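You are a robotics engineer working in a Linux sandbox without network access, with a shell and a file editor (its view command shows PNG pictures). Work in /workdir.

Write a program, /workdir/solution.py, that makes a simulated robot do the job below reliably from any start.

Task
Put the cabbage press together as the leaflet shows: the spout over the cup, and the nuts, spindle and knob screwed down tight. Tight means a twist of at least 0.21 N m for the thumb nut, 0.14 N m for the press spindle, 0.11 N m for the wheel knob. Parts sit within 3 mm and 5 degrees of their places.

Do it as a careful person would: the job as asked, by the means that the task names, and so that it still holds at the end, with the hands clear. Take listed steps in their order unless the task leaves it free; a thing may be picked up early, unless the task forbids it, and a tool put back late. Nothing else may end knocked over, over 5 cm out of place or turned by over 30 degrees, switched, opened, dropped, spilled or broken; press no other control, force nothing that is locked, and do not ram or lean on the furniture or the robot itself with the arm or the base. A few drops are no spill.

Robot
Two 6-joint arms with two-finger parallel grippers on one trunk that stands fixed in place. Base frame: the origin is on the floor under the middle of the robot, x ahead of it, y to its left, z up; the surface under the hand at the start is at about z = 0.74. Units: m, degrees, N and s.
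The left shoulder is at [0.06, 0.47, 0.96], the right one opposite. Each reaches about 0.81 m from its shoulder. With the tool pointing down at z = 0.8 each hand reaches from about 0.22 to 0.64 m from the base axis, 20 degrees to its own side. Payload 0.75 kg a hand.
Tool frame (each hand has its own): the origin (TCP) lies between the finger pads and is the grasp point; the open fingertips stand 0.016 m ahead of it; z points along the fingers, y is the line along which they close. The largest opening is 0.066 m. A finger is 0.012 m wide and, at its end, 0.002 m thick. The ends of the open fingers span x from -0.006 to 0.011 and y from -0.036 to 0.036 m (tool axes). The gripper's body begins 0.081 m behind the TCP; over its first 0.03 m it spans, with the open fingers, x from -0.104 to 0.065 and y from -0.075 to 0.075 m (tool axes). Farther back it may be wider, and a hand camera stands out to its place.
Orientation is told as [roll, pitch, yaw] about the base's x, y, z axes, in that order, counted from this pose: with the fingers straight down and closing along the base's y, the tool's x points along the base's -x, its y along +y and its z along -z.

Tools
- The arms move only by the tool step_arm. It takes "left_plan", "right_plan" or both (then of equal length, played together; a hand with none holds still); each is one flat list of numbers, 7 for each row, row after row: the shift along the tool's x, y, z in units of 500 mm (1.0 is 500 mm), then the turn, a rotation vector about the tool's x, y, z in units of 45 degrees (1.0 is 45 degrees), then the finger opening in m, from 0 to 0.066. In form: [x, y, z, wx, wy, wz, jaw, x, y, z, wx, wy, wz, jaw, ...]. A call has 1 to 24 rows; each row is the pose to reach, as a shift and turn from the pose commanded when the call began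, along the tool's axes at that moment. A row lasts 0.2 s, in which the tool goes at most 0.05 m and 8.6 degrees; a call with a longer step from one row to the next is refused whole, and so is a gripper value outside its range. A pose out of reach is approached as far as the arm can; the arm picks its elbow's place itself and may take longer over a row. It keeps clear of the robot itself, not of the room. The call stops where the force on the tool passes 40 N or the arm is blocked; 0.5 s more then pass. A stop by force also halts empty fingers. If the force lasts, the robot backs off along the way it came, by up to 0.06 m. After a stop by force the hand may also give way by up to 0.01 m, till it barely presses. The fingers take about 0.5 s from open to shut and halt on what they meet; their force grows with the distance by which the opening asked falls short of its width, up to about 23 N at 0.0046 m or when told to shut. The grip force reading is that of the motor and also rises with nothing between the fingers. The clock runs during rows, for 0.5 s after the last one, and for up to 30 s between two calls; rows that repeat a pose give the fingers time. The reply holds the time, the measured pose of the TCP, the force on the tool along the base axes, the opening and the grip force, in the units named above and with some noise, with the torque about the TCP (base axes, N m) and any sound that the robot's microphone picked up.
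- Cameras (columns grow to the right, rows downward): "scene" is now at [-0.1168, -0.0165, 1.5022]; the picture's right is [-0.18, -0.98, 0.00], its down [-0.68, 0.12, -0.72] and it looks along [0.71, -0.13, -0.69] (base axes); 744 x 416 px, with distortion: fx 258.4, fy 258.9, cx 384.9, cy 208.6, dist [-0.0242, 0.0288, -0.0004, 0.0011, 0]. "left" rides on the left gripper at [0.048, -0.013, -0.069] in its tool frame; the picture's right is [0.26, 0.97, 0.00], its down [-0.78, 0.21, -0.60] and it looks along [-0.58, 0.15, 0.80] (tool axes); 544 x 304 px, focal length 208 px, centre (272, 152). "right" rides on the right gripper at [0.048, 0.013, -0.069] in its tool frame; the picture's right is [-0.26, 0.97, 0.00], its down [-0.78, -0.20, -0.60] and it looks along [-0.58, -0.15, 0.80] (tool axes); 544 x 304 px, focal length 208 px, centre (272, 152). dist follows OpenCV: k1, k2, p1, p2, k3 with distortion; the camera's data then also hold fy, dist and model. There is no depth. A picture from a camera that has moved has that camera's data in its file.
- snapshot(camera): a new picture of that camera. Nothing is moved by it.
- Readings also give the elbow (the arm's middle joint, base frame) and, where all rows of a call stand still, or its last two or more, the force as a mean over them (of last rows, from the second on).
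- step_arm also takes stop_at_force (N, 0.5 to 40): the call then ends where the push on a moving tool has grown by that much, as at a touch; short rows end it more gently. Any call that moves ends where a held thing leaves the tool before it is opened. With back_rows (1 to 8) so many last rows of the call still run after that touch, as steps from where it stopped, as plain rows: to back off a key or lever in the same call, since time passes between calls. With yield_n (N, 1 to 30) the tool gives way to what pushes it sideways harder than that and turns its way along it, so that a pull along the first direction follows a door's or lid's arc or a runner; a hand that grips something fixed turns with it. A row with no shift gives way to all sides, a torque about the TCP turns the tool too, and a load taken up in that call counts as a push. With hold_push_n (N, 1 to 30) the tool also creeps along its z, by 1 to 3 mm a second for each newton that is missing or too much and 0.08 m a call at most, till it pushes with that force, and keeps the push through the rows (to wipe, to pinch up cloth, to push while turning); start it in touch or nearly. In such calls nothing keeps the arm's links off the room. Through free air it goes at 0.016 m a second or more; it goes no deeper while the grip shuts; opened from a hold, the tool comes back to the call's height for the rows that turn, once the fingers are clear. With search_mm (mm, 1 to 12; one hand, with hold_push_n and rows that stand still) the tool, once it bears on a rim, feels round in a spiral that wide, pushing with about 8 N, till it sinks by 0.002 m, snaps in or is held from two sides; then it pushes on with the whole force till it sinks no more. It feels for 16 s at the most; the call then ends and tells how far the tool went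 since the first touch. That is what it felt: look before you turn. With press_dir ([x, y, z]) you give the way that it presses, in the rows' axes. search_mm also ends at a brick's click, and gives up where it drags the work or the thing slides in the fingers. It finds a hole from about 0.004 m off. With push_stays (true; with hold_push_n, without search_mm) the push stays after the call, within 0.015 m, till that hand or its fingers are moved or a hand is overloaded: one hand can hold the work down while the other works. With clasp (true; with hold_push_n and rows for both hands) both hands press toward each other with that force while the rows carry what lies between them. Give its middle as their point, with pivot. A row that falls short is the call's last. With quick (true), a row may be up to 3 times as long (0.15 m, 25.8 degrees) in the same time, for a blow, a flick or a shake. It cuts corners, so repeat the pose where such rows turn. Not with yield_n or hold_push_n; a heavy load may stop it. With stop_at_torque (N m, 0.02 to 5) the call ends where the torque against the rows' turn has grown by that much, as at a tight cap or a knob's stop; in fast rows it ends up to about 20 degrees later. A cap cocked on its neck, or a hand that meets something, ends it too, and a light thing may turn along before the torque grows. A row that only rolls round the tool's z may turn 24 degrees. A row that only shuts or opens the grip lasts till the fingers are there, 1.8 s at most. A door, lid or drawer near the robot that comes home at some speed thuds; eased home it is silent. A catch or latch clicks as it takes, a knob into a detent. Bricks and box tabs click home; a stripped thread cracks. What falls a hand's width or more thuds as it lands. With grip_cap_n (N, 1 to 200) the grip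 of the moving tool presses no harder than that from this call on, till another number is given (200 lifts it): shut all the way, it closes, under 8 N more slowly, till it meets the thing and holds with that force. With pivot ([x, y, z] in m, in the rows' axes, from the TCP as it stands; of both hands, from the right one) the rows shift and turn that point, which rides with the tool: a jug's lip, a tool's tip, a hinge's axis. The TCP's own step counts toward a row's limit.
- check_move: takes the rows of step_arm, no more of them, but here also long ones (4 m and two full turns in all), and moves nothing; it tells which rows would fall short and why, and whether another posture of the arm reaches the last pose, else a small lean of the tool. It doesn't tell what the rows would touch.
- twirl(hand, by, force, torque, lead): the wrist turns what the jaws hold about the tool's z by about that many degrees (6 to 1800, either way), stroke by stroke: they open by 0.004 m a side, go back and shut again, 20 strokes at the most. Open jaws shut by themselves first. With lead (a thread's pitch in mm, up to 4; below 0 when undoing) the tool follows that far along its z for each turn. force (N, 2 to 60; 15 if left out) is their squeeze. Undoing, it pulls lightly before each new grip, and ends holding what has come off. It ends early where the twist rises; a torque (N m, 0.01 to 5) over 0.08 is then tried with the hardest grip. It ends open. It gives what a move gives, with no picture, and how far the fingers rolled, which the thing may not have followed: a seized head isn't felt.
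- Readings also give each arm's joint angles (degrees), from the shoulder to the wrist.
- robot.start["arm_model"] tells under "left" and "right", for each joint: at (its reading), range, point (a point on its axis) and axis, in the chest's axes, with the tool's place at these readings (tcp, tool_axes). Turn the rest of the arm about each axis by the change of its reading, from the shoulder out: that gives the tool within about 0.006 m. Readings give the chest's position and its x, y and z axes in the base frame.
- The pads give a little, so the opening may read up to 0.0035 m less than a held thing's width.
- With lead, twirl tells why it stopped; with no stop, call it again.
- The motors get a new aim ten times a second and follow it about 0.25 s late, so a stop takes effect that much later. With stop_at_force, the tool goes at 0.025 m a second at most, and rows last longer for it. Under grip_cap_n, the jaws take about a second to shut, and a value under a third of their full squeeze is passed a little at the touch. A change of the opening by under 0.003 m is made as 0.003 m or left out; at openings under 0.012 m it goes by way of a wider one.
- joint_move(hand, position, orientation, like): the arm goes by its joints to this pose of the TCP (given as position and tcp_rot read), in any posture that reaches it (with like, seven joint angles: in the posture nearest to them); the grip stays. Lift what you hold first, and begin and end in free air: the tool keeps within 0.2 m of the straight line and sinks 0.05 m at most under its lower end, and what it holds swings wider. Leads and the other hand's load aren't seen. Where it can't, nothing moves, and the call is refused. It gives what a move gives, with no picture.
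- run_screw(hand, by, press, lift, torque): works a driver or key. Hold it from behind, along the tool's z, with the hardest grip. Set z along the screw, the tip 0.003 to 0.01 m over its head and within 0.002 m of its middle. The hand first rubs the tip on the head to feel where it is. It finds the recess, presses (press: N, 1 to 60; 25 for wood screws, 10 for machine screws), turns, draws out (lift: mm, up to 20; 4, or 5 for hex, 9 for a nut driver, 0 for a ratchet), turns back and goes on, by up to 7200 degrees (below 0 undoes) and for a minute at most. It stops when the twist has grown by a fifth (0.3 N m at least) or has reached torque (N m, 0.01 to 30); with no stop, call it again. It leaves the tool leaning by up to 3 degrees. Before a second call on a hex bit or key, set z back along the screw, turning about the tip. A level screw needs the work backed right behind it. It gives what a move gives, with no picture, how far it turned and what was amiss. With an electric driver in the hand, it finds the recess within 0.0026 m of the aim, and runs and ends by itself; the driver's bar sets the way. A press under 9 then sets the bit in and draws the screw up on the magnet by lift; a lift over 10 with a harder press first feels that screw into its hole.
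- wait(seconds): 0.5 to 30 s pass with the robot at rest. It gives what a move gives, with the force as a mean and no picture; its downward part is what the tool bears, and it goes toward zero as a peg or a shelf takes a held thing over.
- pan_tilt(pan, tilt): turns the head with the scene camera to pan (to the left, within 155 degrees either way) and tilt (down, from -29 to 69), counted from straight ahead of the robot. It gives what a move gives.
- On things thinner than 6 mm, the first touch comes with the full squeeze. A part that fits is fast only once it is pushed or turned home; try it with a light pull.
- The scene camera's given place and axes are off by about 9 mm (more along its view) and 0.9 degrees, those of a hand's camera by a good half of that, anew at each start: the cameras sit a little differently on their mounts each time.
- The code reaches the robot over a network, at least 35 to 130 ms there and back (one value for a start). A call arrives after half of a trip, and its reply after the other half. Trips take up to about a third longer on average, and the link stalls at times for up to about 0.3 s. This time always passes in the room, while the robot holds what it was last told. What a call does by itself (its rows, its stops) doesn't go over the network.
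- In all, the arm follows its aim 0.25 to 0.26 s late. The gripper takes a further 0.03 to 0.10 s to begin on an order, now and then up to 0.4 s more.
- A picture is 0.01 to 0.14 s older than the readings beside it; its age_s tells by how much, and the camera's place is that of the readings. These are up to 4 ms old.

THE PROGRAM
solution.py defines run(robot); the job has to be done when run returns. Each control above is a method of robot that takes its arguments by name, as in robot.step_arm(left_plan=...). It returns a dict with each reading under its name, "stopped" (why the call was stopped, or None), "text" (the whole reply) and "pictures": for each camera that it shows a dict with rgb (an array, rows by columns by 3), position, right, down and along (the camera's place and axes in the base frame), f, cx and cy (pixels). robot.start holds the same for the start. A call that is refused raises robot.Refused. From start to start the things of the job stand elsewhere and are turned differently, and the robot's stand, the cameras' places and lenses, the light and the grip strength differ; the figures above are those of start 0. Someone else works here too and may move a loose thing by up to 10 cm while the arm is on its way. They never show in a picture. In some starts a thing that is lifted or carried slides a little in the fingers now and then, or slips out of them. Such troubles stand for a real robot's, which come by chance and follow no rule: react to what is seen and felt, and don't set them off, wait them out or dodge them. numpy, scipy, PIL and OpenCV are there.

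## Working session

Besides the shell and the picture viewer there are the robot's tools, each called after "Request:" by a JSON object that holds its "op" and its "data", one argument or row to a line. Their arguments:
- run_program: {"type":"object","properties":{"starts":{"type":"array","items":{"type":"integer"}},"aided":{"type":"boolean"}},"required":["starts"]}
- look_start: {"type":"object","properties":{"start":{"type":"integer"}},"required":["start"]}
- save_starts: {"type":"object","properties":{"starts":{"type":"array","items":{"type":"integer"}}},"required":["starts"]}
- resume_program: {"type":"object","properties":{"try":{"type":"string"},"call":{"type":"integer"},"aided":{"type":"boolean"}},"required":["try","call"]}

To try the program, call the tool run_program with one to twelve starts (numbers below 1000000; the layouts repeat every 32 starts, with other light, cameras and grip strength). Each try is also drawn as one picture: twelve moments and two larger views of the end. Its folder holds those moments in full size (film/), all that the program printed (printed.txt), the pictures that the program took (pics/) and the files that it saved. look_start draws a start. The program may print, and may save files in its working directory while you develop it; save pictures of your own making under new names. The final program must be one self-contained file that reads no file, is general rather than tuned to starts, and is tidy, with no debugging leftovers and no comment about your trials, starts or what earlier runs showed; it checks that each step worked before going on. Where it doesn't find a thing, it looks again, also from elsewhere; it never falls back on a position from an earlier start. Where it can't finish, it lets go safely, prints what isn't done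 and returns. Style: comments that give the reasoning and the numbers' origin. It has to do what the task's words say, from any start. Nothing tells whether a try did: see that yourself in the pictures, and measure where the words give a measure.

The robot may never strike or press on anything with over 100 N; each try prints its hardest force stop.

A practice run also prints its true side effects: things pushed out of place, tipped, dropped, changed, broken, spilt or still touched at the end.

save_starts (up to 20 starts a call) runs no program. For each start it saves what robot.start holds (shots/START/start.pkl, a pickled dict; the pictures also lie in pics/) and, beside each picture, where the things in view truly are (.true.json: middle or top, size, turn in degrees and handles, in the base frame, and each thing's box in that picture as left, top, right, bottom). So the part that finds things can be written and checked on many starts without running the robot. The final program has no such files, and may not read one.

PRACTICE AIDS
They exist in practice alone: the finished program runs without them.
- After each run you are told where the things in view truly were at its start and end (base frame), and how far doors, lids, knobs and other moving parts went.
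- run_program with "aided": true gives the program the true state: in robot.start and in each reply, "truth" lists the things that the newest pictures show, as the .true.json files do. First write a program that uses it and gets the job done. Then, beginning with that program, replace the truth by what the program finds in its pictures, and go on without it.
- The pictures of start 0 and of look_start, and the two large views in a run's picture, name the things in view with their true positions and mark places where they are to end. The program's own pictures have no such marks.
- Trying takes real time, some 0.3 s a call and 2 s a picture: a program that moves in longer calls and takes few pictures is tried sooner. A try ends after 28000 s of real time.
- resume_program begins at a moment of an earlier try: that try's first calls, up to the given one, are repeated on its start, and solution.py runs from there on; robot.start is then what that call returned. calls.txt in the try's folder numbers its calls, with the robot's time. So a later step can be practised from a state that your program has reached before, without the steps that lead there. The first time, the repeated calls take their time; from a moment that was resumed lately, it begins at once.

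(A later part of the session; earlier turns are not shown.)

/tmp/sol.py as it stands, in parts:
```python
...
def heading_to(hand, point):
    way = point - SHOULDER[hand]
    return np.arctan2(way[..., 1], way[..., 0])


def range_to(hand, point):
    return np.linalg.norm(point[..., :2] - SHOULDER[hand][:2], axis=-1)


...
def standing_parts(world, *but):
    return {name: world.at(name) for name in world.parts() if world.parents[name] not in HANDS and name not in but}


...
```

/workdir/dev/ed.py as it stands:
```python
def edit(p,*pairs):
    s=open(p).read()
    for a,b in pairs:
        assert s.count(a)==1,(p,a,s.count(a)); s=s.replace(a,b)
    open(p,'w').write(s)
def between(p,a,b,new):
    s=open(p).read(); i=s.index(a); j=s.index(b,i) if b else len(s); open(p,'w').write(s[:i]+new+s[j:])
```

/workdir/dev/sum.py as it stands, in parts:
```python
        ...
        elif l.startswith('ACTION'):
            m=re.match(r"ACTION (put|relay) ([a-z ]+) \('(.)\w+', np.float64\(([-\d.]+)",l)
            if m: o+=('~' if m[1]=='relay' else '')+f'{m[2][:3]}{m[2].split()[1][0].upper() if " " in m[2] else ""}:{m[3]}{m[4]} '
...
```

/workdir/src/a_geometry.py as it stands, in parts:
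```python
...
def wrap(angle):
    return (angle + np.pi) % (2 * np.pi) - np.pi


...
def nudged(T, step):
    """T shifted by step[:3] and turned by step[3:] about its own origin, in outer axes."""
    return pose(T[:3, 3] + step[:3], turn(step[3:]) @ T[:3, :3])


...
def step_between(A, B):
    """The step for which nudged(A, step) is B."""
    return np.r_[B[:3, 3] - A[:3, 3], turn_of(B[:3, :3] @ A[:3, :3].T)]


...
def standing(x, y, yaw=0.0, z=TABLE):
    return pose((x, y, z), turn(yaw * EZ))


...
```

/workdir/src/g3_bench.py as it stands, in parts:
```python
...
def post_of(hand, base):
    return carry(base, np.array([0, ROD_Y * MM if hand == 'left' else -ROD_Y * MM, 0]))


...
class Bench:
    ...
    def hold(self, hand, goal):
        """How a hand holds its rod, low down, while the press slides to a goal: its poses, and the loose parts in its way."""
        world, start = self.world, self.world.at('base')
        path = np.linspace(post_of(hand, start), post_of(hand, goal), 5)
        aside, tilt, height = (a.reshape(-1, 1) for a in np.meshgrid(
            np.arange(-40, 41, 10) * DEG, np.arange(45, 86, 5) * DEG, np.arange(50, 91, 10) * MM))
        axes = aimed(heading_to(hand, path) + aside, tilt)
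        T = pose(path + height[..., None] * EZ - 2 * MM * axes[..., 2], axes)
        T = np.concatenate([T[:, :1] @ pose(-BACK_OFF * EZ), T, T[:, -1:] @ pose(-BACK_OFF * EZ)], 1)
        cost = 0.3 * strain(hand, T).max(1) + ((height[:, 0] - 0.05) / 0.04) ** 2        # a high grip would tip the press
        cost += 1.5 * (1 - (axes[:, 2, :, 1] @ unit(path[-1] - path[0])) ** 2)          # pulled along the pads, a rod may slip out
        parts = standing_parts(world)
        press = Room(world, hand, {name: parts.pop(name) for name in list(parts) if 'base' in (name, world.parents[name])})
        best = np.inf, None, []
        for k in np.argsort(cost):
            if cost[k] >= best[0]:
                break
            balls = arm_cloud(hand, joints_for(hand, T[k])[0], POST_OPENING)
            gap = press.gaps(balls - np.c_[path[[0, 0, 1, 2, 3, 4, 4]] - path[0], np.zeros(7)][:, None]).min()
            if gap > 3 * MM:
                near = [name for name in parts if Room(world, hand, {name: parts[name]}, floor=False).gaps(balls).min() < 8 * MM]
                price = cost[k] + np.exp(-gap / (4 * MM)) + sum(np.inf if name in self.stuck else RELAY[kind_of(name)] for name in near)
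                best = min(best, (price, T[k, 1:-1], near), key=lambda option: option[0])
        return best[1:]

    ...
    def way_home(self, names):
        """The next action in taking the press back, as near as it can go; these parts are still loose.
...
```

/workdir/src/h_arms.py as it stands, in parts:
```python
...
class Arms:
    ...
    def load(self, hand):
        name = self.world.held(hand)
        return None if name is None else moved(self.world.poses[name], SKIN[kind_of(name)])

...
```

```bash
cd /workdir/dev; export OMP_NUM_THREADS=1 OPENBLAS_NUM_THREADS=1; cp -r ../src ../bak/c16a_src; cat > /tmp/e.py <<'EOF'
from ed import *
edit('../src/g3_bench.py',("np.arange(-40, 41, 10) * DEG, np.arange(45, 86, 5) * DEG","np.arange(-70, 71, 10) * DEG, np.arange(45, 86, 5) * DEG"))
EOF
python3 -c "import sys; sys.path.insert(0,'.'); exec(open('/tmp/e.py').read())"
cat > /tmp/t244.py <<'EOF'
import sys,time; sys.path[:0]=['/workdir/dev','/workdir/src']
from rec import *
from n_job import *
job,n=pickle.load(open('/workdir/runs/065_start244/ck746.pkl','rb'))
b=job.bench; w=job.world
def show(hand,T):
    if T is None: return 'None'
    z=T[0,:3,2]; p=T[0,:3,3]
    return f"head {np.degrees(np.arctan2(z[1],z[0])):.0f} aside {np.degrees(wrap(np.arctan2(z[1],z[0])-heading_to(hand,p))):.0f} tilt {np.degrees(np.arccos(-z[2])):.0f} h {(p[2]-TABLE)*1000:.0f}"
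t=time.time(); a=b.way_home([]); print(time.time()-t, a and a.how[0][:3,3], a and {h:show(h,T) for h,T in a.how[1].items()})
for x in (0.30,0.33,0.36,0.40):
  for y in (-0.14,-0.1,-0.05,0,0.05,0.1,0.14):
    w.poses['base']=standing(x,y,0)
    goal=standing(0.49,y,0)
    out=[]
    for share in (1,0.6,0.35):
        st=nudged(w.at('base'),share*step_between(w.at('base'),goal))
        hs={h:b.hold(h,st)[0] for h in HANDS}
        if all(v is not None for v in hs.values()): break
    print(x,y,share,[round(float(range_to(h,post_of(h,w.at('base')))),2) for h in HANDS],{h:show(h,T) for h,T in hs.items()})
EOF
python3 /tmp/t244.py
```

```text
0.14702630043029785 [0.484 0.105 0.74 ] {'left': 'head -104 aside -60 tilt 55 h 61', 'right': 'head 108 aside 50 tilt 55 h 61'}
0.3 -0.14 1 [0.58, 0.34] {'left': 'head -105 aside -40 tilt 50 h 71', 'right': 'head 106 aside 60 tilt 55 h 61'}
0.3 -0.1 1 [0.54, 0.37] {'left': 'head -114 aside -50 tilt 55 h 61', 'right': 'head 110 aside 60 tilt 55 h 61'}
0.3 -0.05 1 [0.5, 0.41] {'left': 'head -111 aside -50 tilt 55 h 61', 'right': 'head 114 aside 60 tilt 55 h 61'}
0.3 0 1 [0.45, 0.45] {'left': 'head -108 aside -50 tilt 50 h 71', 'right': 'head 108 aside 50 tilt 50 h 71'}
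0.3 0.05 1 [0.41, 0.5] {'left': 'head -114 aside -60 tilt 55 h 61', 'right': 'head 111 aside 50 tilt 55 h 61'}
0.3 0.1 1 [0.37, 0.54] {'left': 'head -110 aside -60 tilt 55 h 61', 'right': 'head 114 aside 50 tilt 55 h 61'}
0.3 0.14 1 [0.34, 0.58] {'left': 'head -106 aside -60 tilt 55 h 61', 'right': 'head 105 aside 40 tilt 50 h 71'}
0.33 -0.14 1 [0.59, 0.36] {'left': 'head -103 aside -40 tilt 55 h 61', 'right': 'head 102 aside 60 tilt 55 h 61'}
0.33 -0.1 1 [0.56, 0.39] {'left': 'head -111 aside -50 tilt 55 h 61', 'right': 'head 107 aside 60 tilt 55 h 61'}
0.33 -0.05 1 [0.51, 0.43] {'left': 'head -108 aside -50 tilt 55 h 61', 'right': 'head 111 aside 60 tilt 55 h 61'}
0.33 0 1 [0.47, 0.47] {'left': 'head -105 aside -50 tilt 50 h 71', 'right': 'head 105 aside 50 tilt 55 h 71'}
0.33 0.05 1 [0.43, 0.51] {'left': 'head -111 aside -60 tilt 55 h 61', 'right': 'head 108 aside 50 tilt 55 h 61'}
0.33 0.1 1 [0.39, 0.56] {'left': 'head -107 aside -60 tilt 55 h 61', 'right': 'head 111 aside 50 tilt 55 h 61'}
0.33 0.14 1 [0.36, 0.59] {'left': 'head -102 aside -60 tilt 55 h 61', 'right': 'head 103 aside 40 tilt 55 h 61'}
0.36 -0.14 1 [0.6, 0.39] {'left': 'head -100 aside -40 tilt 55 h 61', 'right': 'head 99 aside 60 tilt 55 h 61'}
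0.36 -0.1 1 [0.57, 0.41] {'left': 'head -108 aside -50 tilt 55 h 61', 'right': 'head 104 aside 60 tilt 55 h 61'}
0.36 -0.05 1 [0.53, 0.45] {'left': 'head -105 aside -50 tilt 55 h 61', 'right': 'head 108 aside 60 tilt 55 h 61'}
0.36 0 1 [0.49, 0.49] {'left': 'head -102 aside -50 tilt 55 h 61', 'right': 'head 102 aside 50 tilt 55 h 61'}
0.36 0.05 1 [0.45, 0.53] {'left': 'head -108 aside -60 tilt 55 h 61', 'right': 'head 105 aside 50 tilt 55 h 61'}
0.36 0.1 1 [0.41, 0.57] {'left': 'head -104 aside -60 tilt 55 h 61', 'right': 'head 108 aside 50 tilt 55 h 61'}
0.36 0.14 1 [0.39, 0.6] {'left': 'head -99 aside -60 tilt 55 h 61', 'right': 'head 100 aside 40 tilt 55 h 61'}
0.4 -0.14 1 [0.63, 0.42] {'left': 'head -97 aside -40 tilt 55 h 61', 'right': 'head 96 aside 60 tilt 55 h 61'}
0.4 -0.1 1 [0.59, 0.44] {'left': 'head -95 aside -40 tilt 55 h 61', 'right': 'head 100 aside 60 tilt 55 h 61'}
0.4 -0.05 1 [0.55, 0.48] {'left': 'head -102 aside -50 tilt 55 h 61', 'right': 'head 95 aside 50 tilt 55 h 61'}
0.4 0 1 [0.51, 0.51] {'left': 'head -99 aside -50 tilt 55 h 61', 'right': 'head 99 aside 50 tilt 55 h 61'}
0.4 0.05 1 [0.48, 0.55] {'left': 'head -95 aside -50 tilt 55 h 61', 'right': 'head 102 aside 50 tilt 55 h 61'}
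0.4 0.1 1 [0.44, 0.59] {'left': 'head -100 aside -60 tilt 55 h 61', 'right': 'head 95 aside 40 tilt 55 h 61'}
0.4 0.14 1 [0.42, 0.63] {'left': 'head -96 aside -60 tilt 55 h 61', 'right': 'head 97 aside 40 tilt 55 h 61'}
```

```bash
cd /workdir/dev; export OMP_NUM_THREADS=1 OPENBLAS_NUM_THREADS=1; cat > /tmp/e.py <<'EOF'
from ed import *
edit('../src/g3_bench.py',("""        parts = standing_parts(world)
        press = Room""","""        cost += 1.5 * np.maximum(np.abs(aside[:, 0]) / (10 * DEG) - 4, 0)               # far aside, the wrist bears the load
        parts = standing_parts(world)
        press = Room"""))
EOF
python3 -c "import sys; sys.path.insert(0,'.'); exec(open('/tmp/e.py').read())"; python3 /tmp/t244.py | head -8; nproc; cat ../src/m_search.py
```

```text
0.08965015411376953 [0.484 0.105 0.74 ] {'left': 'head -94 aside -50 tilt 50 h 71', 'right': 'head 98 aside 40 tilt 50 h 71'}
0.3 -0.14 1 [0.58, 0.34] {'left': 'head -105 aside -40 tilt 50 h 71', 'right': 'head 96 aside 50 tilt 45 h 81'}
0.3 -0.1 1 [0.54, 0.37] {'left': 'head -104 aside -40 tilt 50 h 71', 'right': 'head 100 aside 50 tilt 50 h 71'}
0.3 -0.05 1 [0.5, 0.41] {'left': 'head -101 aside -40 tilt 45 h 81', 'right': 'head 94 aside 40 tilt 45 h 91'}
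0.3 0 1 [0.45, 0.45] {'left': 'head -98 aside -40 tilt 45 h 81', 'right': 'head 98 aside 40 tilt 45 h 81'}
0.3 0.05 1 [0.41, 0.5] {'left': 'head -94 aside -40 tilt 45 h 91', 'right': 'head 101 aside 40 tilt 45 h 81'}
0.3 0.1 1 [0.37, 0.54] {'left': 'head -100 aside -50 tilt 50 h 71', 'right': 'head 104 aside 40 tilt 50 h 71'}
0.3 0.14 1 [0.34, 0.58] {'left': 'head -96 aside -50 tilt 45 h 81', 'right': 'head 105 aside 40 tilt 50 h 71'}
1
from k_screws import *

# ----------------------------------------------------------------------------
# Finding things. The scene camera sees the whole kit but only at 4 mm a pixel, so it gives leads;
# a part counts as found once the hands' cameras have seen it from near, and from two sides.
# ----------------------------------------------------------------------------

Lead = namedtuple('Lead', 'score name pose')         # one with no name is just a place to look at
ON_BOARD = {'sleeve left': (-60, 0, 11.3), 'sleeve right': (-5, 0, 11.3), 'spindle': (55, 0, 1)}     # pegs and socket, in mm
# Large things first: what they cover is then ruled out for the small ones.
SEARCH_ORDER = ('board', 'basket', 'pan', 'beam', 'plunger', 'wheel', 'sleeve left', 'sleeve right',
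                'cup', 'knob', 'spindle', 'nut left', 'nut right')
BRASS = ('spindle', 'nut left', 'nut right')         # from afar these look alike
CELL = 0.1                               # within a square this wide a part looks the same but for a shift
SURE_FIT, FAIR_FIT = 0.62, 0.48          # a near view of a part mostly fits better than the first, a look-alike worse
MOST_LOOKS = 80


def rests(kind, tumbled):
    """The poses over the origin in which a part may lie, as far as they look different: a list for each way of lying."""
    yaws = dict(base=range(-30, 31, 10), leaflet=range(-12, 13, 4), beam=range(0, 180, 10), board=range(0, 360, 10))
    upright = [standing(0, 0, yaw * DEG) for yaw in yaws.get(kind, [0])]
    if kind not in ON_SIDE or kind in SQUAT and not tumbled:
        return [upright]
    yaws = dict(spindle=range(0, 360, 20), sleeve=range(0, 180, 10))
    sideways = [lying(kind, ON_SIDE[kind], yaw) for yaw in yaws.get(kind, range(0, 180, 30))]
    if not tumbled:                      # as the kit is laid out, the sleeves are on their pegs
        return [sideways, upright] * (kind == 'spindle')
    return [sideways] + [[lying(kind, lean)] for lean in SQUAT.get(kind, [0])]


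def spot_of(name, T):
    """The middle of a part's axis."""
    return carry(T, MIDDLE[kind_of(name)] * EZ)


def brass_of(name, T):
    return carry(T, (COLLAR if name == 'spindle' else MIDDLE['nut'][2]) * EZ)


def levels(solids, spots, side):
    """The heights at which solids are met over some spots, from above (side 1) or from below (-1)."""
    eye = spots.mean(0) + 20 * side * EZ
    return eye[2] - side * first_hits(solids, eye, unit(spots - eye))[0]


def squares(low, high):
    return [(x, y, 0) for x in np.arange(low[0], high[0], CELL) + CELL / 2 for y in np.arange(low[1], high[1], CELL) + CELL / 2]


class Search:
    def __init__(self, arms, eyes):
        self.arms, self.eyes, self.world = arms, eyes, arms.world
        self.area = (0.25, -0.3), (0.75, 0.4)            # at first, all that both arms might reach
        self.tumbled, self.bar = False, FAIR_FIT         # whether parts may lie anyhow; the fit that a find needs
        self.last, self.visited = {}, []                 # where each lost part was; the points looked at
        self.unsure = {}                 # for each part that only one picture has shown: that line of sight, and the looks since

    def niches(self, name):
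        """The poses of a part on the board's pegs or in its socket and, if it was lost there, along its guide in the press."""
        world, kind = self.world, kind_of(name)
        poses = [world.at('board') @ pose(np.multiply(place, MM)) for part, place in ON_BOARD.items()
                 if kind_of(part) == kind and 'board' not in world.lost]
        if name in self.last and name in SEATS:
            seat, deepest = seats(name, world.at('base'))[0], THREADS[kind].length if kind in THREADS else 0
            if size((seat - self.last[name])[:2, 3]) < 0.05:
                poses += [shifted(seat, height * MM * EZ) for height in np.arange(-deepest, SEATS[name].entry + 1, 8)]
        return poses

    def in_niche(self, name, T):
        return lean_of(T) < 20 * DEG and any(size((T - niche)[:3, 3]) < 0.01 for niche in self.niches(name))

    def clash(self, name, T, alike=False):
        """The share of a part at that pose that lies in known things; with alike, in those that could be taken for it."""
        others = {other: P for other, P in standing_parts(self.world, name).items()
                  if not alike or kind_of(other) == kind_of(name) or {name, other} <= {*BRASS}}
        skin = moved(T, SKIN[kind_of(name)] * [1, 1, 1, 0])
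        return np.mean(Room(self.world, None, others, floor=False).gaps(skin[:, None]) < 1 * MM)

    def vacant(self, name, T):
        """Whether a part at that pose is within the kit's area, or near where it was, and in no other thing's place."""
        spot, (low, high) = spot_of(name, T)[:2], self.area
        within = (spot > low).all() and (spot < high).all() or name in ('base', 'leaflet')
        moved_off = name in self.last and spot[0] > low[0] and size(spot - self.last[name][:2, 3]) < 0.13
        # Two brass discs side by side are 22 mm apart at least; one that seems nearer is the other seen again.
        double = name in BRASS and any(size((brass_of(name, T) - brass_of(other, P))[:2]) < 0.02
                                       for other, P in standing_parts(self.world, name).items() if other in BRASS)
        return bool((within or moved_off) and not double and self.clash(name, T, self.in_niche(name, T)) < 0.16)

    def may_perch(self, name):
        return name == 'spindle' or self.tumbled and name in SEATS

    def plausible(self, name, T):
        """Whether a part could be at that pose, or on top of what is there."""
        return self.vacant(name, T) or self.may_perch(name) and self.clash(name, T, True) < 0.3 and self.vacant(name, shifted(T, 0.02 * EZ))

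    def propped(self, camera, name, T):
        """The pose that looks much the same to a camera, but rests on the low things under it with its middle as low as can be."""
        world, kind, middle = self.world, kind_of(name), spot_of(name, T)
        steps = np.arange(-BOUND[kind], BOUND[kind], 3 * MM)
        arms = np.stack(np.meshgrid(steps, steps, 0), -1).reshape(-1, 3)
        bottoms = levels(world.solids(name, T), middle + arms, -1)
        arms, bottoms = arms[np.isfinite(bottoms)], bottoms[np.isfinite(bottoms)]
        ways = np.array([] if kind in SQUAT else [unit(T[:3, 2] * [1, 1, 0])] if lean_of(T) > 20 * DEG else [EX, EY]).reshape(-1, 3)
        solids = [pair for other in standing_parts(world, name) for pair in world.solids(other)]
        ray, lift = -self.sight(camera, name, T), 0
        for _ in range(3):
            tops = levels(solids, middle + arms + lift * ray / ray[2], 1)
            needs = np.where(tops < TABLE + 0.04, np.maximum(tops, TABLE), TABLE) - bottoms
            lift, *slopes = linprog(np.eye(1 + len(ways))[0], -np.c_[np.ones(len(arms)), arms @ ways.T], -needs, bounds=(-0.6, 0.6)).x
        return pose(middle + lift * ray / ray[2], turn(np.cross(np.arctan(slopes) @ ways, EZ))) @ shifted(T, -middle)

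    def bedded(self, camera, name, T):
        """The ways in which a part may lie that looks as at pose T: (pose, whether its lean and height are in doubt)."""
        ways = [(T, name == 'spindle' if lean_of(T) > 20 * DEG else T[2, 3] > TABLE + 0.012)]
        if self.may_perch(name) and not self.in_niche(name, T) and self.clash(name, T) > 0.02:
            ways = ways * self.vacant(name, T) + [(self.propped(camera, name, T), True)]
        return ways

    def shown(self, camera, picture, name, T):
        """The share of a part at that pose that is in the picture and not hidden by other things."""
        eye, skin = self.world.at(camera + ' camera'), SKIN[kind_of(name)]
        points = carry(T, skin[::1 + len(skin) // 60, :3])
        depth = first_hits(self.world.scenery(camera + ' camera', name), eye[:3, 3], unit(points - eye[:3, 3]))[0]
        free = depth > np.linalg.norm(points - eye[:3, 3], axis=1) - 0.012
        return np.mean(free & picture.inside(picture.pixels(carry(inverse(eye), points))))

    def sight(self, camera, name, T):
        return unit(spot_of(name, T) - self.world.at(camera + ' camera')[:3, 3])

    def odds(self, name, T):
        """The edges of known things feign parts, so a lead on them counts for less; so does one far from where the part was."""
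        far = size((spot_of(name, T) - self.last.get(name, T)[:3, 3])[:2]) if name in self.last else 0
        return (1 if self.vacant(name, T) else 0.8) * (0.6 + 0.4 * np.exp(-(far / 0.16) ** 2))

    def scan(self, camera, picture, name, poses, spots, width=CELL):
        """Where the picture looks most like a part in one of these poses, within squares round some spots: leads, the best first."""
        world, eye, leads, distinct = self.world, self.world.at(camera + ' camera'), [], []
        fingers, coarse = world.solids(camera) if camera in HANDS else (), BOUND[kind_of(name)] > 0.08 and len(poses) > 1
        for spot in spots:
            # Edges are blurred by as much as the steps between the trial poses move them.
            pixel = size(eye[:3, 3] - spot - TABLE * EZ) / picture.focal[0]
            blur = 2 ** int(np.clip(np.rint(np.log2((7 if coarse else 3.5) * MM / pixel)), 0, 2))
            steps = np.arange(-width / 2, width / 2, pixel * (0.8 * blur + 0.4))
            shifts = np.stack(np.meshgrid(steps, steps, 0), -1).reshape(-1, 3)
            for T in (shifted(T, spot) for T in poses):
                edges = Edges(picture, eye, world.solids(name, T), fingers, 3 * blur)
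                if len(edges) >= 8:
                    at = edges.at + np.einsum('eij,tj->tei', edges.motion(eye, T[:3, 3])[..., :3], shifts)
                    colours = edges.colours(at) ** 0.7
                    likely = np.flatnonzero(colours > max(0.5 * colours.max(), 0.1))
                    scores = colours[likely] * edges.support(at[likely], blur) * min(1, len(edges) / 15)
                    leads += [Lead(scores[k], name, shifted(T, shifts[likely[k]])) for k in np.argsort(-scores)[:10] if scores[k] > 0.1]
        for lead in sorted(leads, key=lambda lead: -lead.score):
            if len(distinct) < 25 and all(np.abs(lead.pose - other.pose)[:3].max(0) @ (0, 0, 0.02, 1) > 0.02
                                          or lead.pose[:3, 1] @ other.pose[:3, 1] < -0.5 for other in distinct):
                distinct.append(lead)
        leads = [lead._replace(score=lead.score * self.odds(*lead[1:])) for lead in distinct if self.plausible(*lead[1:])]
        return sorted(leads, key=lambda lead: -lead.score)

    def suppose(self, name, T, askew):
        """Take a part to be at about that pose."""
        swing, yaw = passed_on(pose(spot_of(name, T)), T), 8 if lean_of(T) > 20 * DEG else 4
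        slack = doubt(np.array([4, 4, 3]), 7) if askew else doubt(np.array([4, 4, 0.3]), np.array([0.2, 0.2, yaw]))
        self.world.add(name, T, swing @ slack @ swing.T)

    def match(self, camera, picture, name, poses):
        """Fit a lost part from each of these poses: the best of the good fits, or None, and whether that was askew."""
        def fit_from(T):
            self.suppose(name, T, askew)
            return Fit(self.world, camera + ' camera', picture, name).run()

        trials = []
        for T, askew in [way for T in poses for way in self.bedded(camera, name, T)]:
            fit = fit_from(T)
            if fit.count and name in ('pan', 'wheel'):
                fit = fit_from(self.eyes.spun(camera, picture, name, fit.result()))
            fit.count >= 28 and fit.worth() > 0.4 and note(f'        prove {name}: q={fit.quality:.2f} d={fit.worth():.2f} c={fit.colours():.2f} n={fit.count} ev={fit.evidence():.0f}', middle_of(name, fit.result()), round(yaw_of(fit.result()) / DEG), 'lean', round(lean_of(fit.result()) / DEG), 'x', round(float(fit.crosswise()), 2), 'askew' * bool(askew), 'CLASH' * (not self.vacant(name, fit.result())))  #dev
            if fit.count >= 28 and fit.worth() > (self.bar if camera in HANDS else FAIR_FIT) and fit.colours() > 0.12:
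                trials += [(fit, askew)] * self.vacant(name, fit.result())
        return max(trials, key=lambda trial: trial[0].evidence() - 30 * (trial[0].quality - trial[0].worth()), default=(None, False))

    def feigned(self, camera, picture, fit):
        """Whether a nut fits better where the spindle seems to be, or the other way round. That is tried on a copy of what is known."""
        if fit.name not in BRASS or self.in_niche(fit.name, fit.result()):
            return False
        trial, other, spot = copy(self), 'nut left' if fit.name == 'spindle' else 'spindle', brass_of(fit.name, fit.result())
        trial.world, trial.bar, trial.last = deepcopy(self.world), FAIR_FIT, {}
        trial.world.lost.update((fit.name, other))
        poses = [T for T in trial.near(camera, picture, other, spot) if size((brass_of(other, T) - spot)[:2]) < 0.015]
        rival, _ = trial.match(camera, picture, other, poses)
        note('        RIVAL', fit.name, round(float(fit.worth()), 2), round(float(fit.evidence())), rival and (round(float(rival.worth()), 2), round(float(rival.evidence()))))  #dev
        return rival is not None and rival.worth() > fit.worth()

    def prove(self, camera, picture, name, poses):
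        """Take a part to be at the best of these poses, if it fits well there."""
        world, (fit, askew) = self.world, self.match(camera, picture, name, poses)
        if fit is None or self.feigned(camera, picture, fit):
            return False
        self.suppose(name, fit.expected, askew)
        fit.absorb()
        world.lost.discard(name)
        if camera in HANDS:
            self.unsure[name] = [self.sight(camera, name, world.at(name))]
            if self.may_perch(name):
                world.suspect(name)
                self.eyes.weigh(camera, picture, name)
        return True

    def leads(self, camera, picture, name):
        """The best leads to a part in one picture."""
        eye, (low, high), best = inverse(self.world.at(camera + ' camera')), self.area, []
        if name in self.last:            # it may have rolled or been pushed out of the kit's area
            low, high = np.minimum(low, (low[0], self.last[name][1, 3] - 0.1)), np.maximum(high, self.last[name][:2, 3] + 0.1)
        spots = [spot for spot in squares(low, high) if picture.inside(picture.pixels(carry(eye, spot + TABLE * EZ)), -15)]
        for poses in rests(kind_of(name), self.tumbled):
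            leads = (lead for lead in self.scan(camera, picture, name, poses, spots) if self.shown(camera, picture, name, lead.pose) > 0.25)
            best += islice(leads, 3 if name in BRASS or self.tumbled else 2)
        return sorted(best, key=lambda lead: -lead.score)[:5]

    def near(self, camera, picture, name, point):
        """The likeliest poses of a part close round a point."""
        width = 0.08 if name == 'beam' else 0.06 if self.may_perch(name) else 0.04
        scans = (self.scan(camera, picture, name, poses, [point * [1, 1, 0]], width) for poses in rests(kind_of(name), self.tumbled))
        poses = [lead.pose for scan in scans for lead in scan[:3]]
        return [T for T in poses if self.bar < SURE_FIT or self.shown(camera, picture, name, T) > 0.5]

    def follow(self, camera, picture, lead):
        for name in BRASS if lead.name in BRASS else [lead.name]:
            if name in self.world.lost:
                self.prove(camera, picture, name, self.near(camera, picture, name, spot_of(lead.name, lead.pose)))

    def visits_to(self, point):
        return sum(size((point - other)[:2]) < 0.025 for other in self.visited)

    def visit(self, point, far=0.26, side=None):
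        """A near picture of a point, by the hand that gets there best: (hand, picture), or None.

        Unless a side is given, the first look at a point is from above and later ones are from anywhere.
        """
        slant, aside = self.world.random.uniform((20, -80), (45, 80)) if self.visits_to(point) else (15, None)
        slant, aside = (35, 50 * side) if side else (slant, aside)
        self.visited.append(point)
        for hand in sorted(HANDS, key=lambda hand: range_to(hand, point)):
            if self.eyes.face(hand, point, far, slant * DEG, aside and heading_to(hand, point) + aside * DEG):
                return hand, self.eyes.picture(hand)
        return None

    def confirm(self, camera, picture, wanted=None):
        """Fit the known parts. One that was seen only once is sure when a near view from another side shows it as well."""
        for name in standing_parts(self.world, 'leaflet'):
            fit, sight = self.eyes.fit(camera, picture, name), self.sight(camera, name, self.world.at(name))
            if name in self.unsure and (name == wanted or sight @ self.unsure[name][0] < np.cos(20 * DEG)):
                good = fit.count >= 28 and fit.worth() > FAIR_FIT - 0.04
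                if good and self.vacant(name, self.world.at(name)) and not self.feigned(camera, picture, fit):
                    note('   SURE', name, round(float(fit.worth()), 2), fit.count)  #dev
                    del self.unsure[name]

    def second_look(self):
        """Look at a part that was seen only once, from the other side; after three looks in vain it is lost again."""
        name, looks = next(iter(self.unsure.items()))
        point = spot_of(name, self.world.at(name))
        heading = min((point - SHOULDER[hand] for hand in HANDS), key=size)
        side = np.copysign(1, np.cross(looks[0], heading)[2]) * (1, -1, 0.01)[len(looks) - 1]
        looks.append(side)
        view = self.visit(point, 0.2, side)
        if view:
            self.confirm(*view, name)
        if name in self.unsure and len(looks) > 3:
            note('   REFUTED', name)  #dev
            del self.unsure[name]
            self.world.lost.add(name)
        return view

    def clues(self, overview):
        """Batches of leads, each worked out when those before have run dry."""
        def from_scene():
            return [lead for name in SEARCH_ORDER if name in lost for lead in self.leads('scene', overview, name)]

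        def places(poses):
            return [Lead(1, None, T) for T in poses]

        lost, (low, high), self.bar = self.world.lost, self.area, SURE_FIT
        yield places(standing(*T[:2, 3]) for name, T in self.last.items() if name in lost)
        yield from_scene()
        for _ in range(2):
            for name in SEARCH_ORDER:
                if name in lost:
                    yield places(shifted(T, MIDDLE[kind_of(name)] * EZ) for T in self.niches(name)[::-2][:2])
        self.bar = FAIR_FIT
        yield from_scene()
        if not self.tumbled:
            self.tumbled = True
            yield from_scene()
        grid = [standing(x, y) for x in np.linspace(low[0] + 0.08, high[0] - 0.08, 3) for y in np.linspace(low[1] + 0.08, high[1] - 0.08, 5)]
        yield 2 * places(sorted(grid, key=lambda T: min((size((T - P)[:2, 3]) for P in self.last.values()), default=0)))

    def comb(self, camera, picture, due):
        """Look for the lost parts in a near picture, at their leads, in their niches and all over; returns new leads."""
        lost, fresh = self.world.lost, []
        for lead in due:
            if lead.name in lost and self.plausible(lead.name, lead.pose) and (lead is due[0] or self.shown(camera, picture, *lead[1:]) > 0.9):
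                self.follow(camera, picture, lead)
        for name in (name for name in SEARCH_ORDER if name in lost):
            self.prove(camera, picture, name, [T for T in self.niches(name) if self.vacant(name, T) and self.shown(camera, picture, name, T) > 0.4])
        for name in SEARCH_ORDER:
            if name in lost and (len(lost) < 3 or all(lead.name != name for lead in due[1:])):
                for lead in self.leads(camera, picture, name)[:5 if len(lost) < 3 else 3]:
                    if lead.score > 0.22 and name in lost:
                        self.follow(camera, picture, lead)
                        fresh.append(lead)
        return fresh

    def find(self, overview):
        """Find all lost parts: by the leads, and when those run out by looking over the table square by square."""
        world, leads, batches = self.world, [], self.clues(overview)
        self.last = {name: self.last.get(name, world.at(name)) for name in world.lost if name in world.poses}
        self.visited, self.unsure = [], {}
        while world.lost or self.unsure:
            due = [lead for lead in leads if lead.name in world.lost and self.visits_to(spot_of(*lead[1:])) < 2 and self.plausible(*lead[1:])]
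            due += [lead for lead in leads if lead.name is None and world.lost]
            note('LEADS', [(lead.name, round(float(lead.score), 2), *lead.pose[:2, 3].round(2).tolist()) for lead in due[:12]], world.lost, list(self.unsure))  #dev
            batch = [] if due or self.unsure else next(batches, None)
            if batch is None or len(self.visited) > MOST_LOOKS:
                missing = ', the '.join(sorted(world.lost | set(self.unsure)))
                world.lost.update(name for name in loose_parts(world) if name != 'leaflet')          # one may have been taken for another
                raise Trouble(f'not found: the {missing}')
            view, leads = None, [lead for lead in leads if not due or lead is not due[0]] + batch
            if due:
                view = self.visit(spot_of(*due[0][1:]) if due[0].name else due[0].pose[:3, 3])
                if view:
                    self.confirm(*view)
            elif self.unsure:
                view = self.second_look()
            if view:
                leads += self.comb(*view, due)
        self.last, self.tumbled = {}, True

    def overview(self):
        """The scene camera's picture, with both arms out of its way."""
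        for hand in HANDS:
            self.arms.travel(hand, PARK[hand])
            self.arms.grip(hand, WIDE)   # shut fingers would hide the middle of the hand's pictures
        return self.eyes.picture('scene')

    def spot_large(self, overview, name, low, high):
        """Find a thing that is large enough for the scene camera alone."""
        self.world.lost.add(name)
        leads = self.scan('scene', overview, name, rests(name, False)[0], squares(low, high))
        return self.prove('scene', overview, name, [lead.pose for lead in leads[:3]])

    def find_fingers(self, hand):
        """A hand's own fingers tell how its camera is mounted.

        One picture can be matched in two ways, about 8 mm apart; pictures at several openings cannot.
        """
        fits = []
        for opening in (0.04, 0.015, WIDE):
            self.arms.grip(hand, opening)
            fits.append(Fit(self.world, hand + ' camera', self.eyes.picture(hand), hand))
        steps = {tuple(np.rint(step[:3] / (3 * MM))): step for step in (fit.run().step for fit in fits * 5)}
        best = max(steps.values(), key=lambda step: sum(fit.refine(step).quality for fit in fits))
        note('   FINGERS', hand, [((step[:3] / MM).round().tolist(), round(sum(fit.refine(step).quality for fit in fits), 2)) for step in steps.values()])  #dev
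        max((fit.refine(best) for fit in fits), key=lambda fit: fit.quality).absorb()

    def calibrate(self, hand):
        """Views of the base from all round tell an arm's joint offsets."""
        middle, seen = self.world.at('base')[:3, 3] + 0.05 * EZ, []
        for far, slant, aside in ((0.33, 35, 0), (0.27, 45, -45), (0.27, 45, 45), (0.22, 25, 0), (0.25, 60, 0)):
            if self.eyes.face(hand, middle, far, slant * DEG, heading_to(hand, middle) + aside * DEG):
                if not seen:
                    self.find_fingers(hand)
                seen.append('base' in self.eyes.look(hand, 'base', hand))
        if sum(seen) < 3:
            raise Trouble(f'the {hand} camera does not find the base')

    def front_edge(self, overview):
        """The x of the table's near edge, or of what hides it: the first line across that is an edge nearly all along."""
        base, eye = self.world.at('base')[:3, 3], inverse(self.world.at('scene camera'))
        xs, ys = np.arange(base[0] - 0.125, PLATFORM.high[0], -2 * MM), base[1] + np.linspace(-0.3, 0.3, 60)
        colours = overview.sample(overview.pixels(carry(eye, np.stack(np.meshgrid(xs, ys, TABLE, indexing='ij'), -1)[:, :, 0])))
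        steps = np.percentile(np.linalg.norm(colours[3:] - colours[:-3], axis=-1) / (colours[:-3].mean(-1) + 0.1), 30, axis=1)
        return xs[np.argmax(np.r_[steps, np.inf] > 0.2) + 2]

    def survey(self):
        """Find the whole kit; returns the x of the table's near edge."""
        world, arms = self.world, self.arms
        world.lost.update(SEARCH_ORDER)
        self.tumbled = False
        for hand in HANDS:
            arms.glide(hand, shifted(world.at(hand), max(PARK[hand][2, 3] - world.at(hand)[2, 3], 0.01) * EZ), 0.03, free=True)
        for pan, tilt in ((0, 50), (-10, 45), (10, 55)):
            arms.call('pan_tilt', pan=pan, tilt=tilt)
            overview = self.overview()
            world.add('scene camera', overview.told, doubt(9, 0.9))
            if self.spot_large(overview, 'base', *self.area):
                break
        else:
            raise Trouble('not found: the base')
        x, y = world.at('base')[:2, 3]
        if not self.spot_large(overview, 'leaflet', (x + 0.08, y - 0.2), (x + 0.3, y + 0.2)):
            world.forget('leaflet')
        for hand in HANDS:
            self.calibrate(hand)
        front = self.front_edge(overview)
        self.area = (front, y - 0.44), (min(x + 0.28, 0.78), y + 0.47)
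        self.find(overview)
        for kind in ('nut', 'sleeve'):
            if world.at(kind + ' left')[1, 3] < world.at(kind + ' right')[1, 3]:
                world.swap(kind + ' left', kind + ' right')
        note_survey(world, front)  #dev
        return front

    def update(self):
        """After a trouble: see where the press stands, and find what is no longer where it was."""
        world, overview = self.world, self.overview()
        x, y = world.at('base')[:2, 3]
        if not self.eyes.fit('scene', overview, 'base').holds() and not self.spot_large(overview, 'base', (x - 0.15, y - 0.15), (x + 0.15, y + 0.15)):
            world.add('base', standing(x, y), doubt(np.array([10, 10, 0.3]), np.array([0.2, 0.2, 4])))
            world.lost.discard('base')
            raise Trouble('not found: the base')
        for name in loose_parts(world):
            if name != 'leaflet' and self.eyes.fit('scene', overview, name).fails() and self.shown('scene', overview, name, world.at(name)) > 0.8:
                world.lost.add(name)
        self.find(overview)
```

```bash
cd /workdir; grep -n "ACTION\|TROUBLE\|====" runs/065_start247/log.txt | cut -c1-150 | grep -v "====" | sed 's/np.float64//; s/array//' | head -70
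```

```text
378:ACTION put cup ('left', (0.2), ([0.462, 0.113, 0.754]), 'tilt', 0) t 200.1
383:TROUBLE the cup is not where it was
473:ACTION put cup ('left', (0.2), ([0.462, 0.113, 0.754]), 'tilt', 0) t 255.0
552:ACTION put pan ('left', (0.3), ([0.54 , 0.114, 0.78 ]), 'tilt', 0) t 306.5
675:ACTION put basket ('left', (-0.1), ([0.54 , 0.114, 0.79 ]), 'tilt', 0) t 392.8
745:ACTION put plunger ('left', (0.4), ([0.541, 0.114, 0.795]), 'tilt', 20) t 431.3
830:ACTION relay spindle ('left', (3.3), ([0.322, 0.2  , 0.749]), 'tilt', 23) t 466.4
835:TROUBLE the spindle is not where it was
1226:ACTION relay nut right ('right', (2.5), ([ 0.323, -0.168,  0.74 ]), 'tilt', 0) t 627.2
1266:ACTION relay spindle ('left', (5.9), ([0.345, 0.288, 0.749]), 'tilt', 45) t 650.8
1273:TROUBLE the spindle is not where it was
2252:ACTION relay spindle ('left', (2.2), ([0.32 , 0.203, 0.749]), 'tilt', 3) t 1022.5
2258:TROUBLE the spindle is not where it was
3408:TROUBLE not found: the spindle
3863:ACTION relay nut left ('left', (1.0), ([0.353, 0.252, 0.74 ]), 'tilt', 0) t 1626.0
3905:ACTION relay beam ('right', (0.9), ([ 0.509, -0.189,  0.74 ]), 'tilt', 0) t 1652.1
3949:ACTION slide base [0.396 0.04  0.74 ] t 1676.4
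4009:ACTION put sleeve right ('right', (0.9), ([ 0.399, -0.044,  0.754]), 'tilt', 30) t 1713.7
4139:ACTION put sleeve left ('right', (2.9), ([0.398, 0.127, 0.754]), 'tilt', 50) t 1754.8
4358:ACTION put beam ('right', (0.5), ([0.398, 0.042, 0.875]), 'tilt', 20) t 1844.2
4378:TROUBLE lifting the beam: stopped in row 4 (right hand): the held thing left the tool; the commanded pose is now the measured one
4455:ACTION put beam ('right', (0.6), ([0.398, 0.042, 0.875]), 'tilt', 20) t 1891.7
4627:ACTION put nut left ('left', (0.1), ([0.398, 0.127, 0.898]), 'tilt', 0) t 1943.8
4644:TROUBLE lifting the nut left: stopped in row 4 (left hand): the held thing left the tool; the commanded pose is now the measured one
4726:ACTION put nut left ('left', (0.1), ([0.398, 0.127, 0.898]), 'tilt', 0) t 1980.4
5024:ACTION put nut right ('right', (0.2), ([ 0.399, -0.042,  0.898]), 'tilt', 0) t 2128.7
5314:ACTION relay spindle ('right', (4.0), ([ 0.527, -0.167,  0.749]), 'tilt', 23) t 2290.7
5359:ACTION put spindle ('right', (2.5), ([0.398, 0.042, 0.891]), 'tilt', 70) t 2323.1
5617:ACTION put wheel ('right', (0.8), ([0.398, 0.043, 0.916]), 'tilt', 20) t 2446.0
5745:ACTION put knob ('left', (0.1), ([0.398, 0.043, 0.939]), 'tilt', 10) t 2487.1
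5995:ACTION slide base [0.398 0.113 0.74 ] t 2626.8
6081:ACTION slide base [0.529 0.114 0.74 ] t 2658.6
```

```bash
cd /workdir; L=runs/065_start247/log.txt; sed -n 826,850p $L | cut -c1-260; echo ...; grep -n "SURE\|REFUTED\|TRUTH press spindle\|TRUTH.*spindle" $L | sed -n 1,60p | cut -c1-200
```

```text
   SEATED? plunger [-0.4 -0.9  1.8] 0.2 0.0
        TRUTH press plunger [0.547, 0.108, 0.827] yaw -77.0 tilt 0 [0.795, 0.86] 
   SEATED? plunger [-0.4 -0.9  1.8] 0.2 0.0
==== ['sleeve right'] None after call 222 t=466.4 cpu=182
ACTION relay spindle ('left', np.float64(3.3), array([0.322, 0.2  , 0.749]), 'tilt', 23) t 466.4
travel left [0.321 0.054 0.798] spare 2.1 rows 12
      #223 t=475.2  L n=11 p=[318.7  55.  798.6] F=[-5.9, 6.5, 1.7] w=42.0/0.0   
      #224 picture left
        fit spindle: NO  q=0.16 n=121 sur=6 step=[ 0.2  2.9 -2.  -0.  -1.2  1. ]
TROUBLE the spindle is not where it was
        TRUTH juice cup [0.468, 0.109, 0.767] yaw 50.0 tilt 0 [0.754, 0.78] 
        TRUTH juice pan [0.535, 0.11, 0.795] yaw -92.0 tilt 0 [0.78, 0.81] 
        TRUTH slatted press basket [0.546, 0.109, 0.821] yaw -26.0 tilt 0 [0.79, 0.852] 
        TRUTH press plunger [0.547, 0.108, 0.827] yaw -77.0 tilt 0 [0.795, 0.86] 
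        TRUTH column sleeve [0.651, -0.074, 0.812] yaw -109.0 tilt 0 [0.752, 0.873] 
        TRUTH column sleeve [0.633, -0.126, 0.812] yaw -109.0 tilt 0 [0.752, 0.873] 
        TRUTH cross beam [0.495, -0.132, 0.748] yaw -88.0 tilt 0 [0.74, 0.756] 
        TRUTH hand wheel [0.4, -0.196, 0.747] yaw -87.0 tilt 0 [0.74, 0.754] 
        TRUTH thumb nut [0.333, 0.044, 0.747] yaw -172.0 tilt 0 [0.74, 0.755] 
        TRUTH thumb nut [0.317, -0.205, 0.747] yaw -30.0 tilt 0 [0.74, 0.755] 
        TRUTH press spindle [0.59, -0.092, 0.753] yaw -166.0 tilt 80 [0.727, 0.78] 
        TRUTH wheel knob [0.535, 0.566, 0.751] yaw 54.0 tilt 0 [0.74, 0.763] 
        TRUTH press base [0.519, 0.11, 0.823] yaw -90.0 tilt 0 [0.74, 0.907] 
        TRUTH peg board [0.632, -0.13, 0.758] yaw -109.0 tilt 0 [0.74, 0.776] 
==== ['sleeve right'] None after call 224 t=475.2 cpu=188
...
128:   SURE basket 0.52 86
214:   SURE plunger 0.79 120
216:   SURE spindle 0.51 64
226:   SURE beam 0.76 89
234:   SURE board 0.86 153
239:   SURE sleeve left 1.08 79
241:   SURE sleeve right 1.06 83
263:   SURE wheel 0.75 84
265:   SURE cup 0.86 60
285:   SURE pan 0.85 274
297:   SURE nut left 0.83 53
321:   SURE knob 0.83 31
366:   SURE nut right 0.54 58
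394:        TRUTH press spindle [0.59, -0.092, 0.753] yaw -166.0 tilt 80 [0.727, 0.78] 
466:   SURE cup 0.84 106
846:        TRUTH press spindle [0.59, -0.092, 0.753] yaw -166.0 tilt 80 [0.727, 0.78] 
1212:   SURE spindle 0.46 78
1284:        TRUTH press spindle [0.59, -0.092, 0.753] yaw -166.0 tilt 80 [0.727, 0.78] 
1726:   REFUTED spindle
1809:   REFUTED spindle
1896:   REFUTED spindle
1999:   REFUTED spindle
2082:   REFUTED spindle
2184:   REFUTED spindle
2238:   SURE spindle 0.47 93
2269:        TRUTH press spindle [0.59, -0.092, 0.753] yaw -166.0 tilt 80 [0.727, 0.78] 
2613:   REFUTED spindle
2769:   REFUTED spindle
2941:   REFUTED spindle
3105:   REFUTED spindle
3313:   REFUTED spindle
3419:        TRUTH press spindle [0.59, -0.092, 0.753] yaw -166.0 tilt 80 [0.727, 0.78] 
3541:   SURE board 0.84 128
3549:   SURE wheel 0.91 211
3571:   SURE beam 0.77 68
3603:   SURE spindle 0.96 68
3653:   REFUTED sleeve left
3665:   SURE nut left 0.85 34
3713:   REFUTED sleeve right
3733:   SURE nut right 0.93 62
3759:   SURE knob 0.84 48
3774:   SURE sleeve left 0.89 95
3839:   REFUTED sleeve right
3853:   SURE sleeve right 1.02 97
4389:        TRUTH press spindle [0.59, -0.092, 0.753] yaw -166.0 tilt 80 [0.727, 0.78] 
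4451:   SURE beam 0.8 163
4655:        TRUTH press spindle [0.59, -0.092, 0.753] yaw -166.0 tilt 80 [0.727, 0.78] 
4713:   SURE nut left 0.93 63
5345:        TRUTH press spindle [0.501, -0.141, 0.793] yaw -134.0 tilt 84 [0.769, 0.817] 
5357:        TRUTH press spindle [0.502, -0.14, 0.754] yaw -130.0 tilt 80 [0.727, 0.781] 
5411:        TRUTH press spindle [0.398, 0.04, 0.953] yaw -104.0 tilt 2 [0.911, 0.995] 
5442:        TRUTH press spindle [0.4, 0.038, 0.943] yaw -105.0 tilt 2 [0.902, 0.985] 
5475:        TRUTH press spindle [0.4, 0.04, 0.932] yaw -105.0 tilt 0 [0.891, 0.973] 
5506:        TRUTH press spindle [0.4, 0.04, 0.932] yaw -105.0 tilt 0 [0.891, 0.973] 
5529:        TRUTH press spindle [0.4, 0.04, 0.932] yaw -105.0 tilt 0 [0.891, 0.973] 
5543:        TRUTH press spindle [0.4, 0.04, 0.927] yaw -57.0 tilt 0 [0.886, 0.968] 
5557:        TRUTH press spindle [0.4, 0.04, 0.922] yaw -13.0 tilt 0 [0.881, 0.963] 
5571:        TRUTH press spindle [0.4, 0.04, 0.916] yaw 33.0 tilt 0 [0.875, 0.957] 
5585:        TRUTH press spindle [0.4, 0.04, 0.911] yaw 76.0 tilt 0 [0.87, 0.952] 
5613:        TRUTH press spindle [0.4, 0.04, 0.906] yaw 122.0 tilt 0 [0.865, 0.947] 
```

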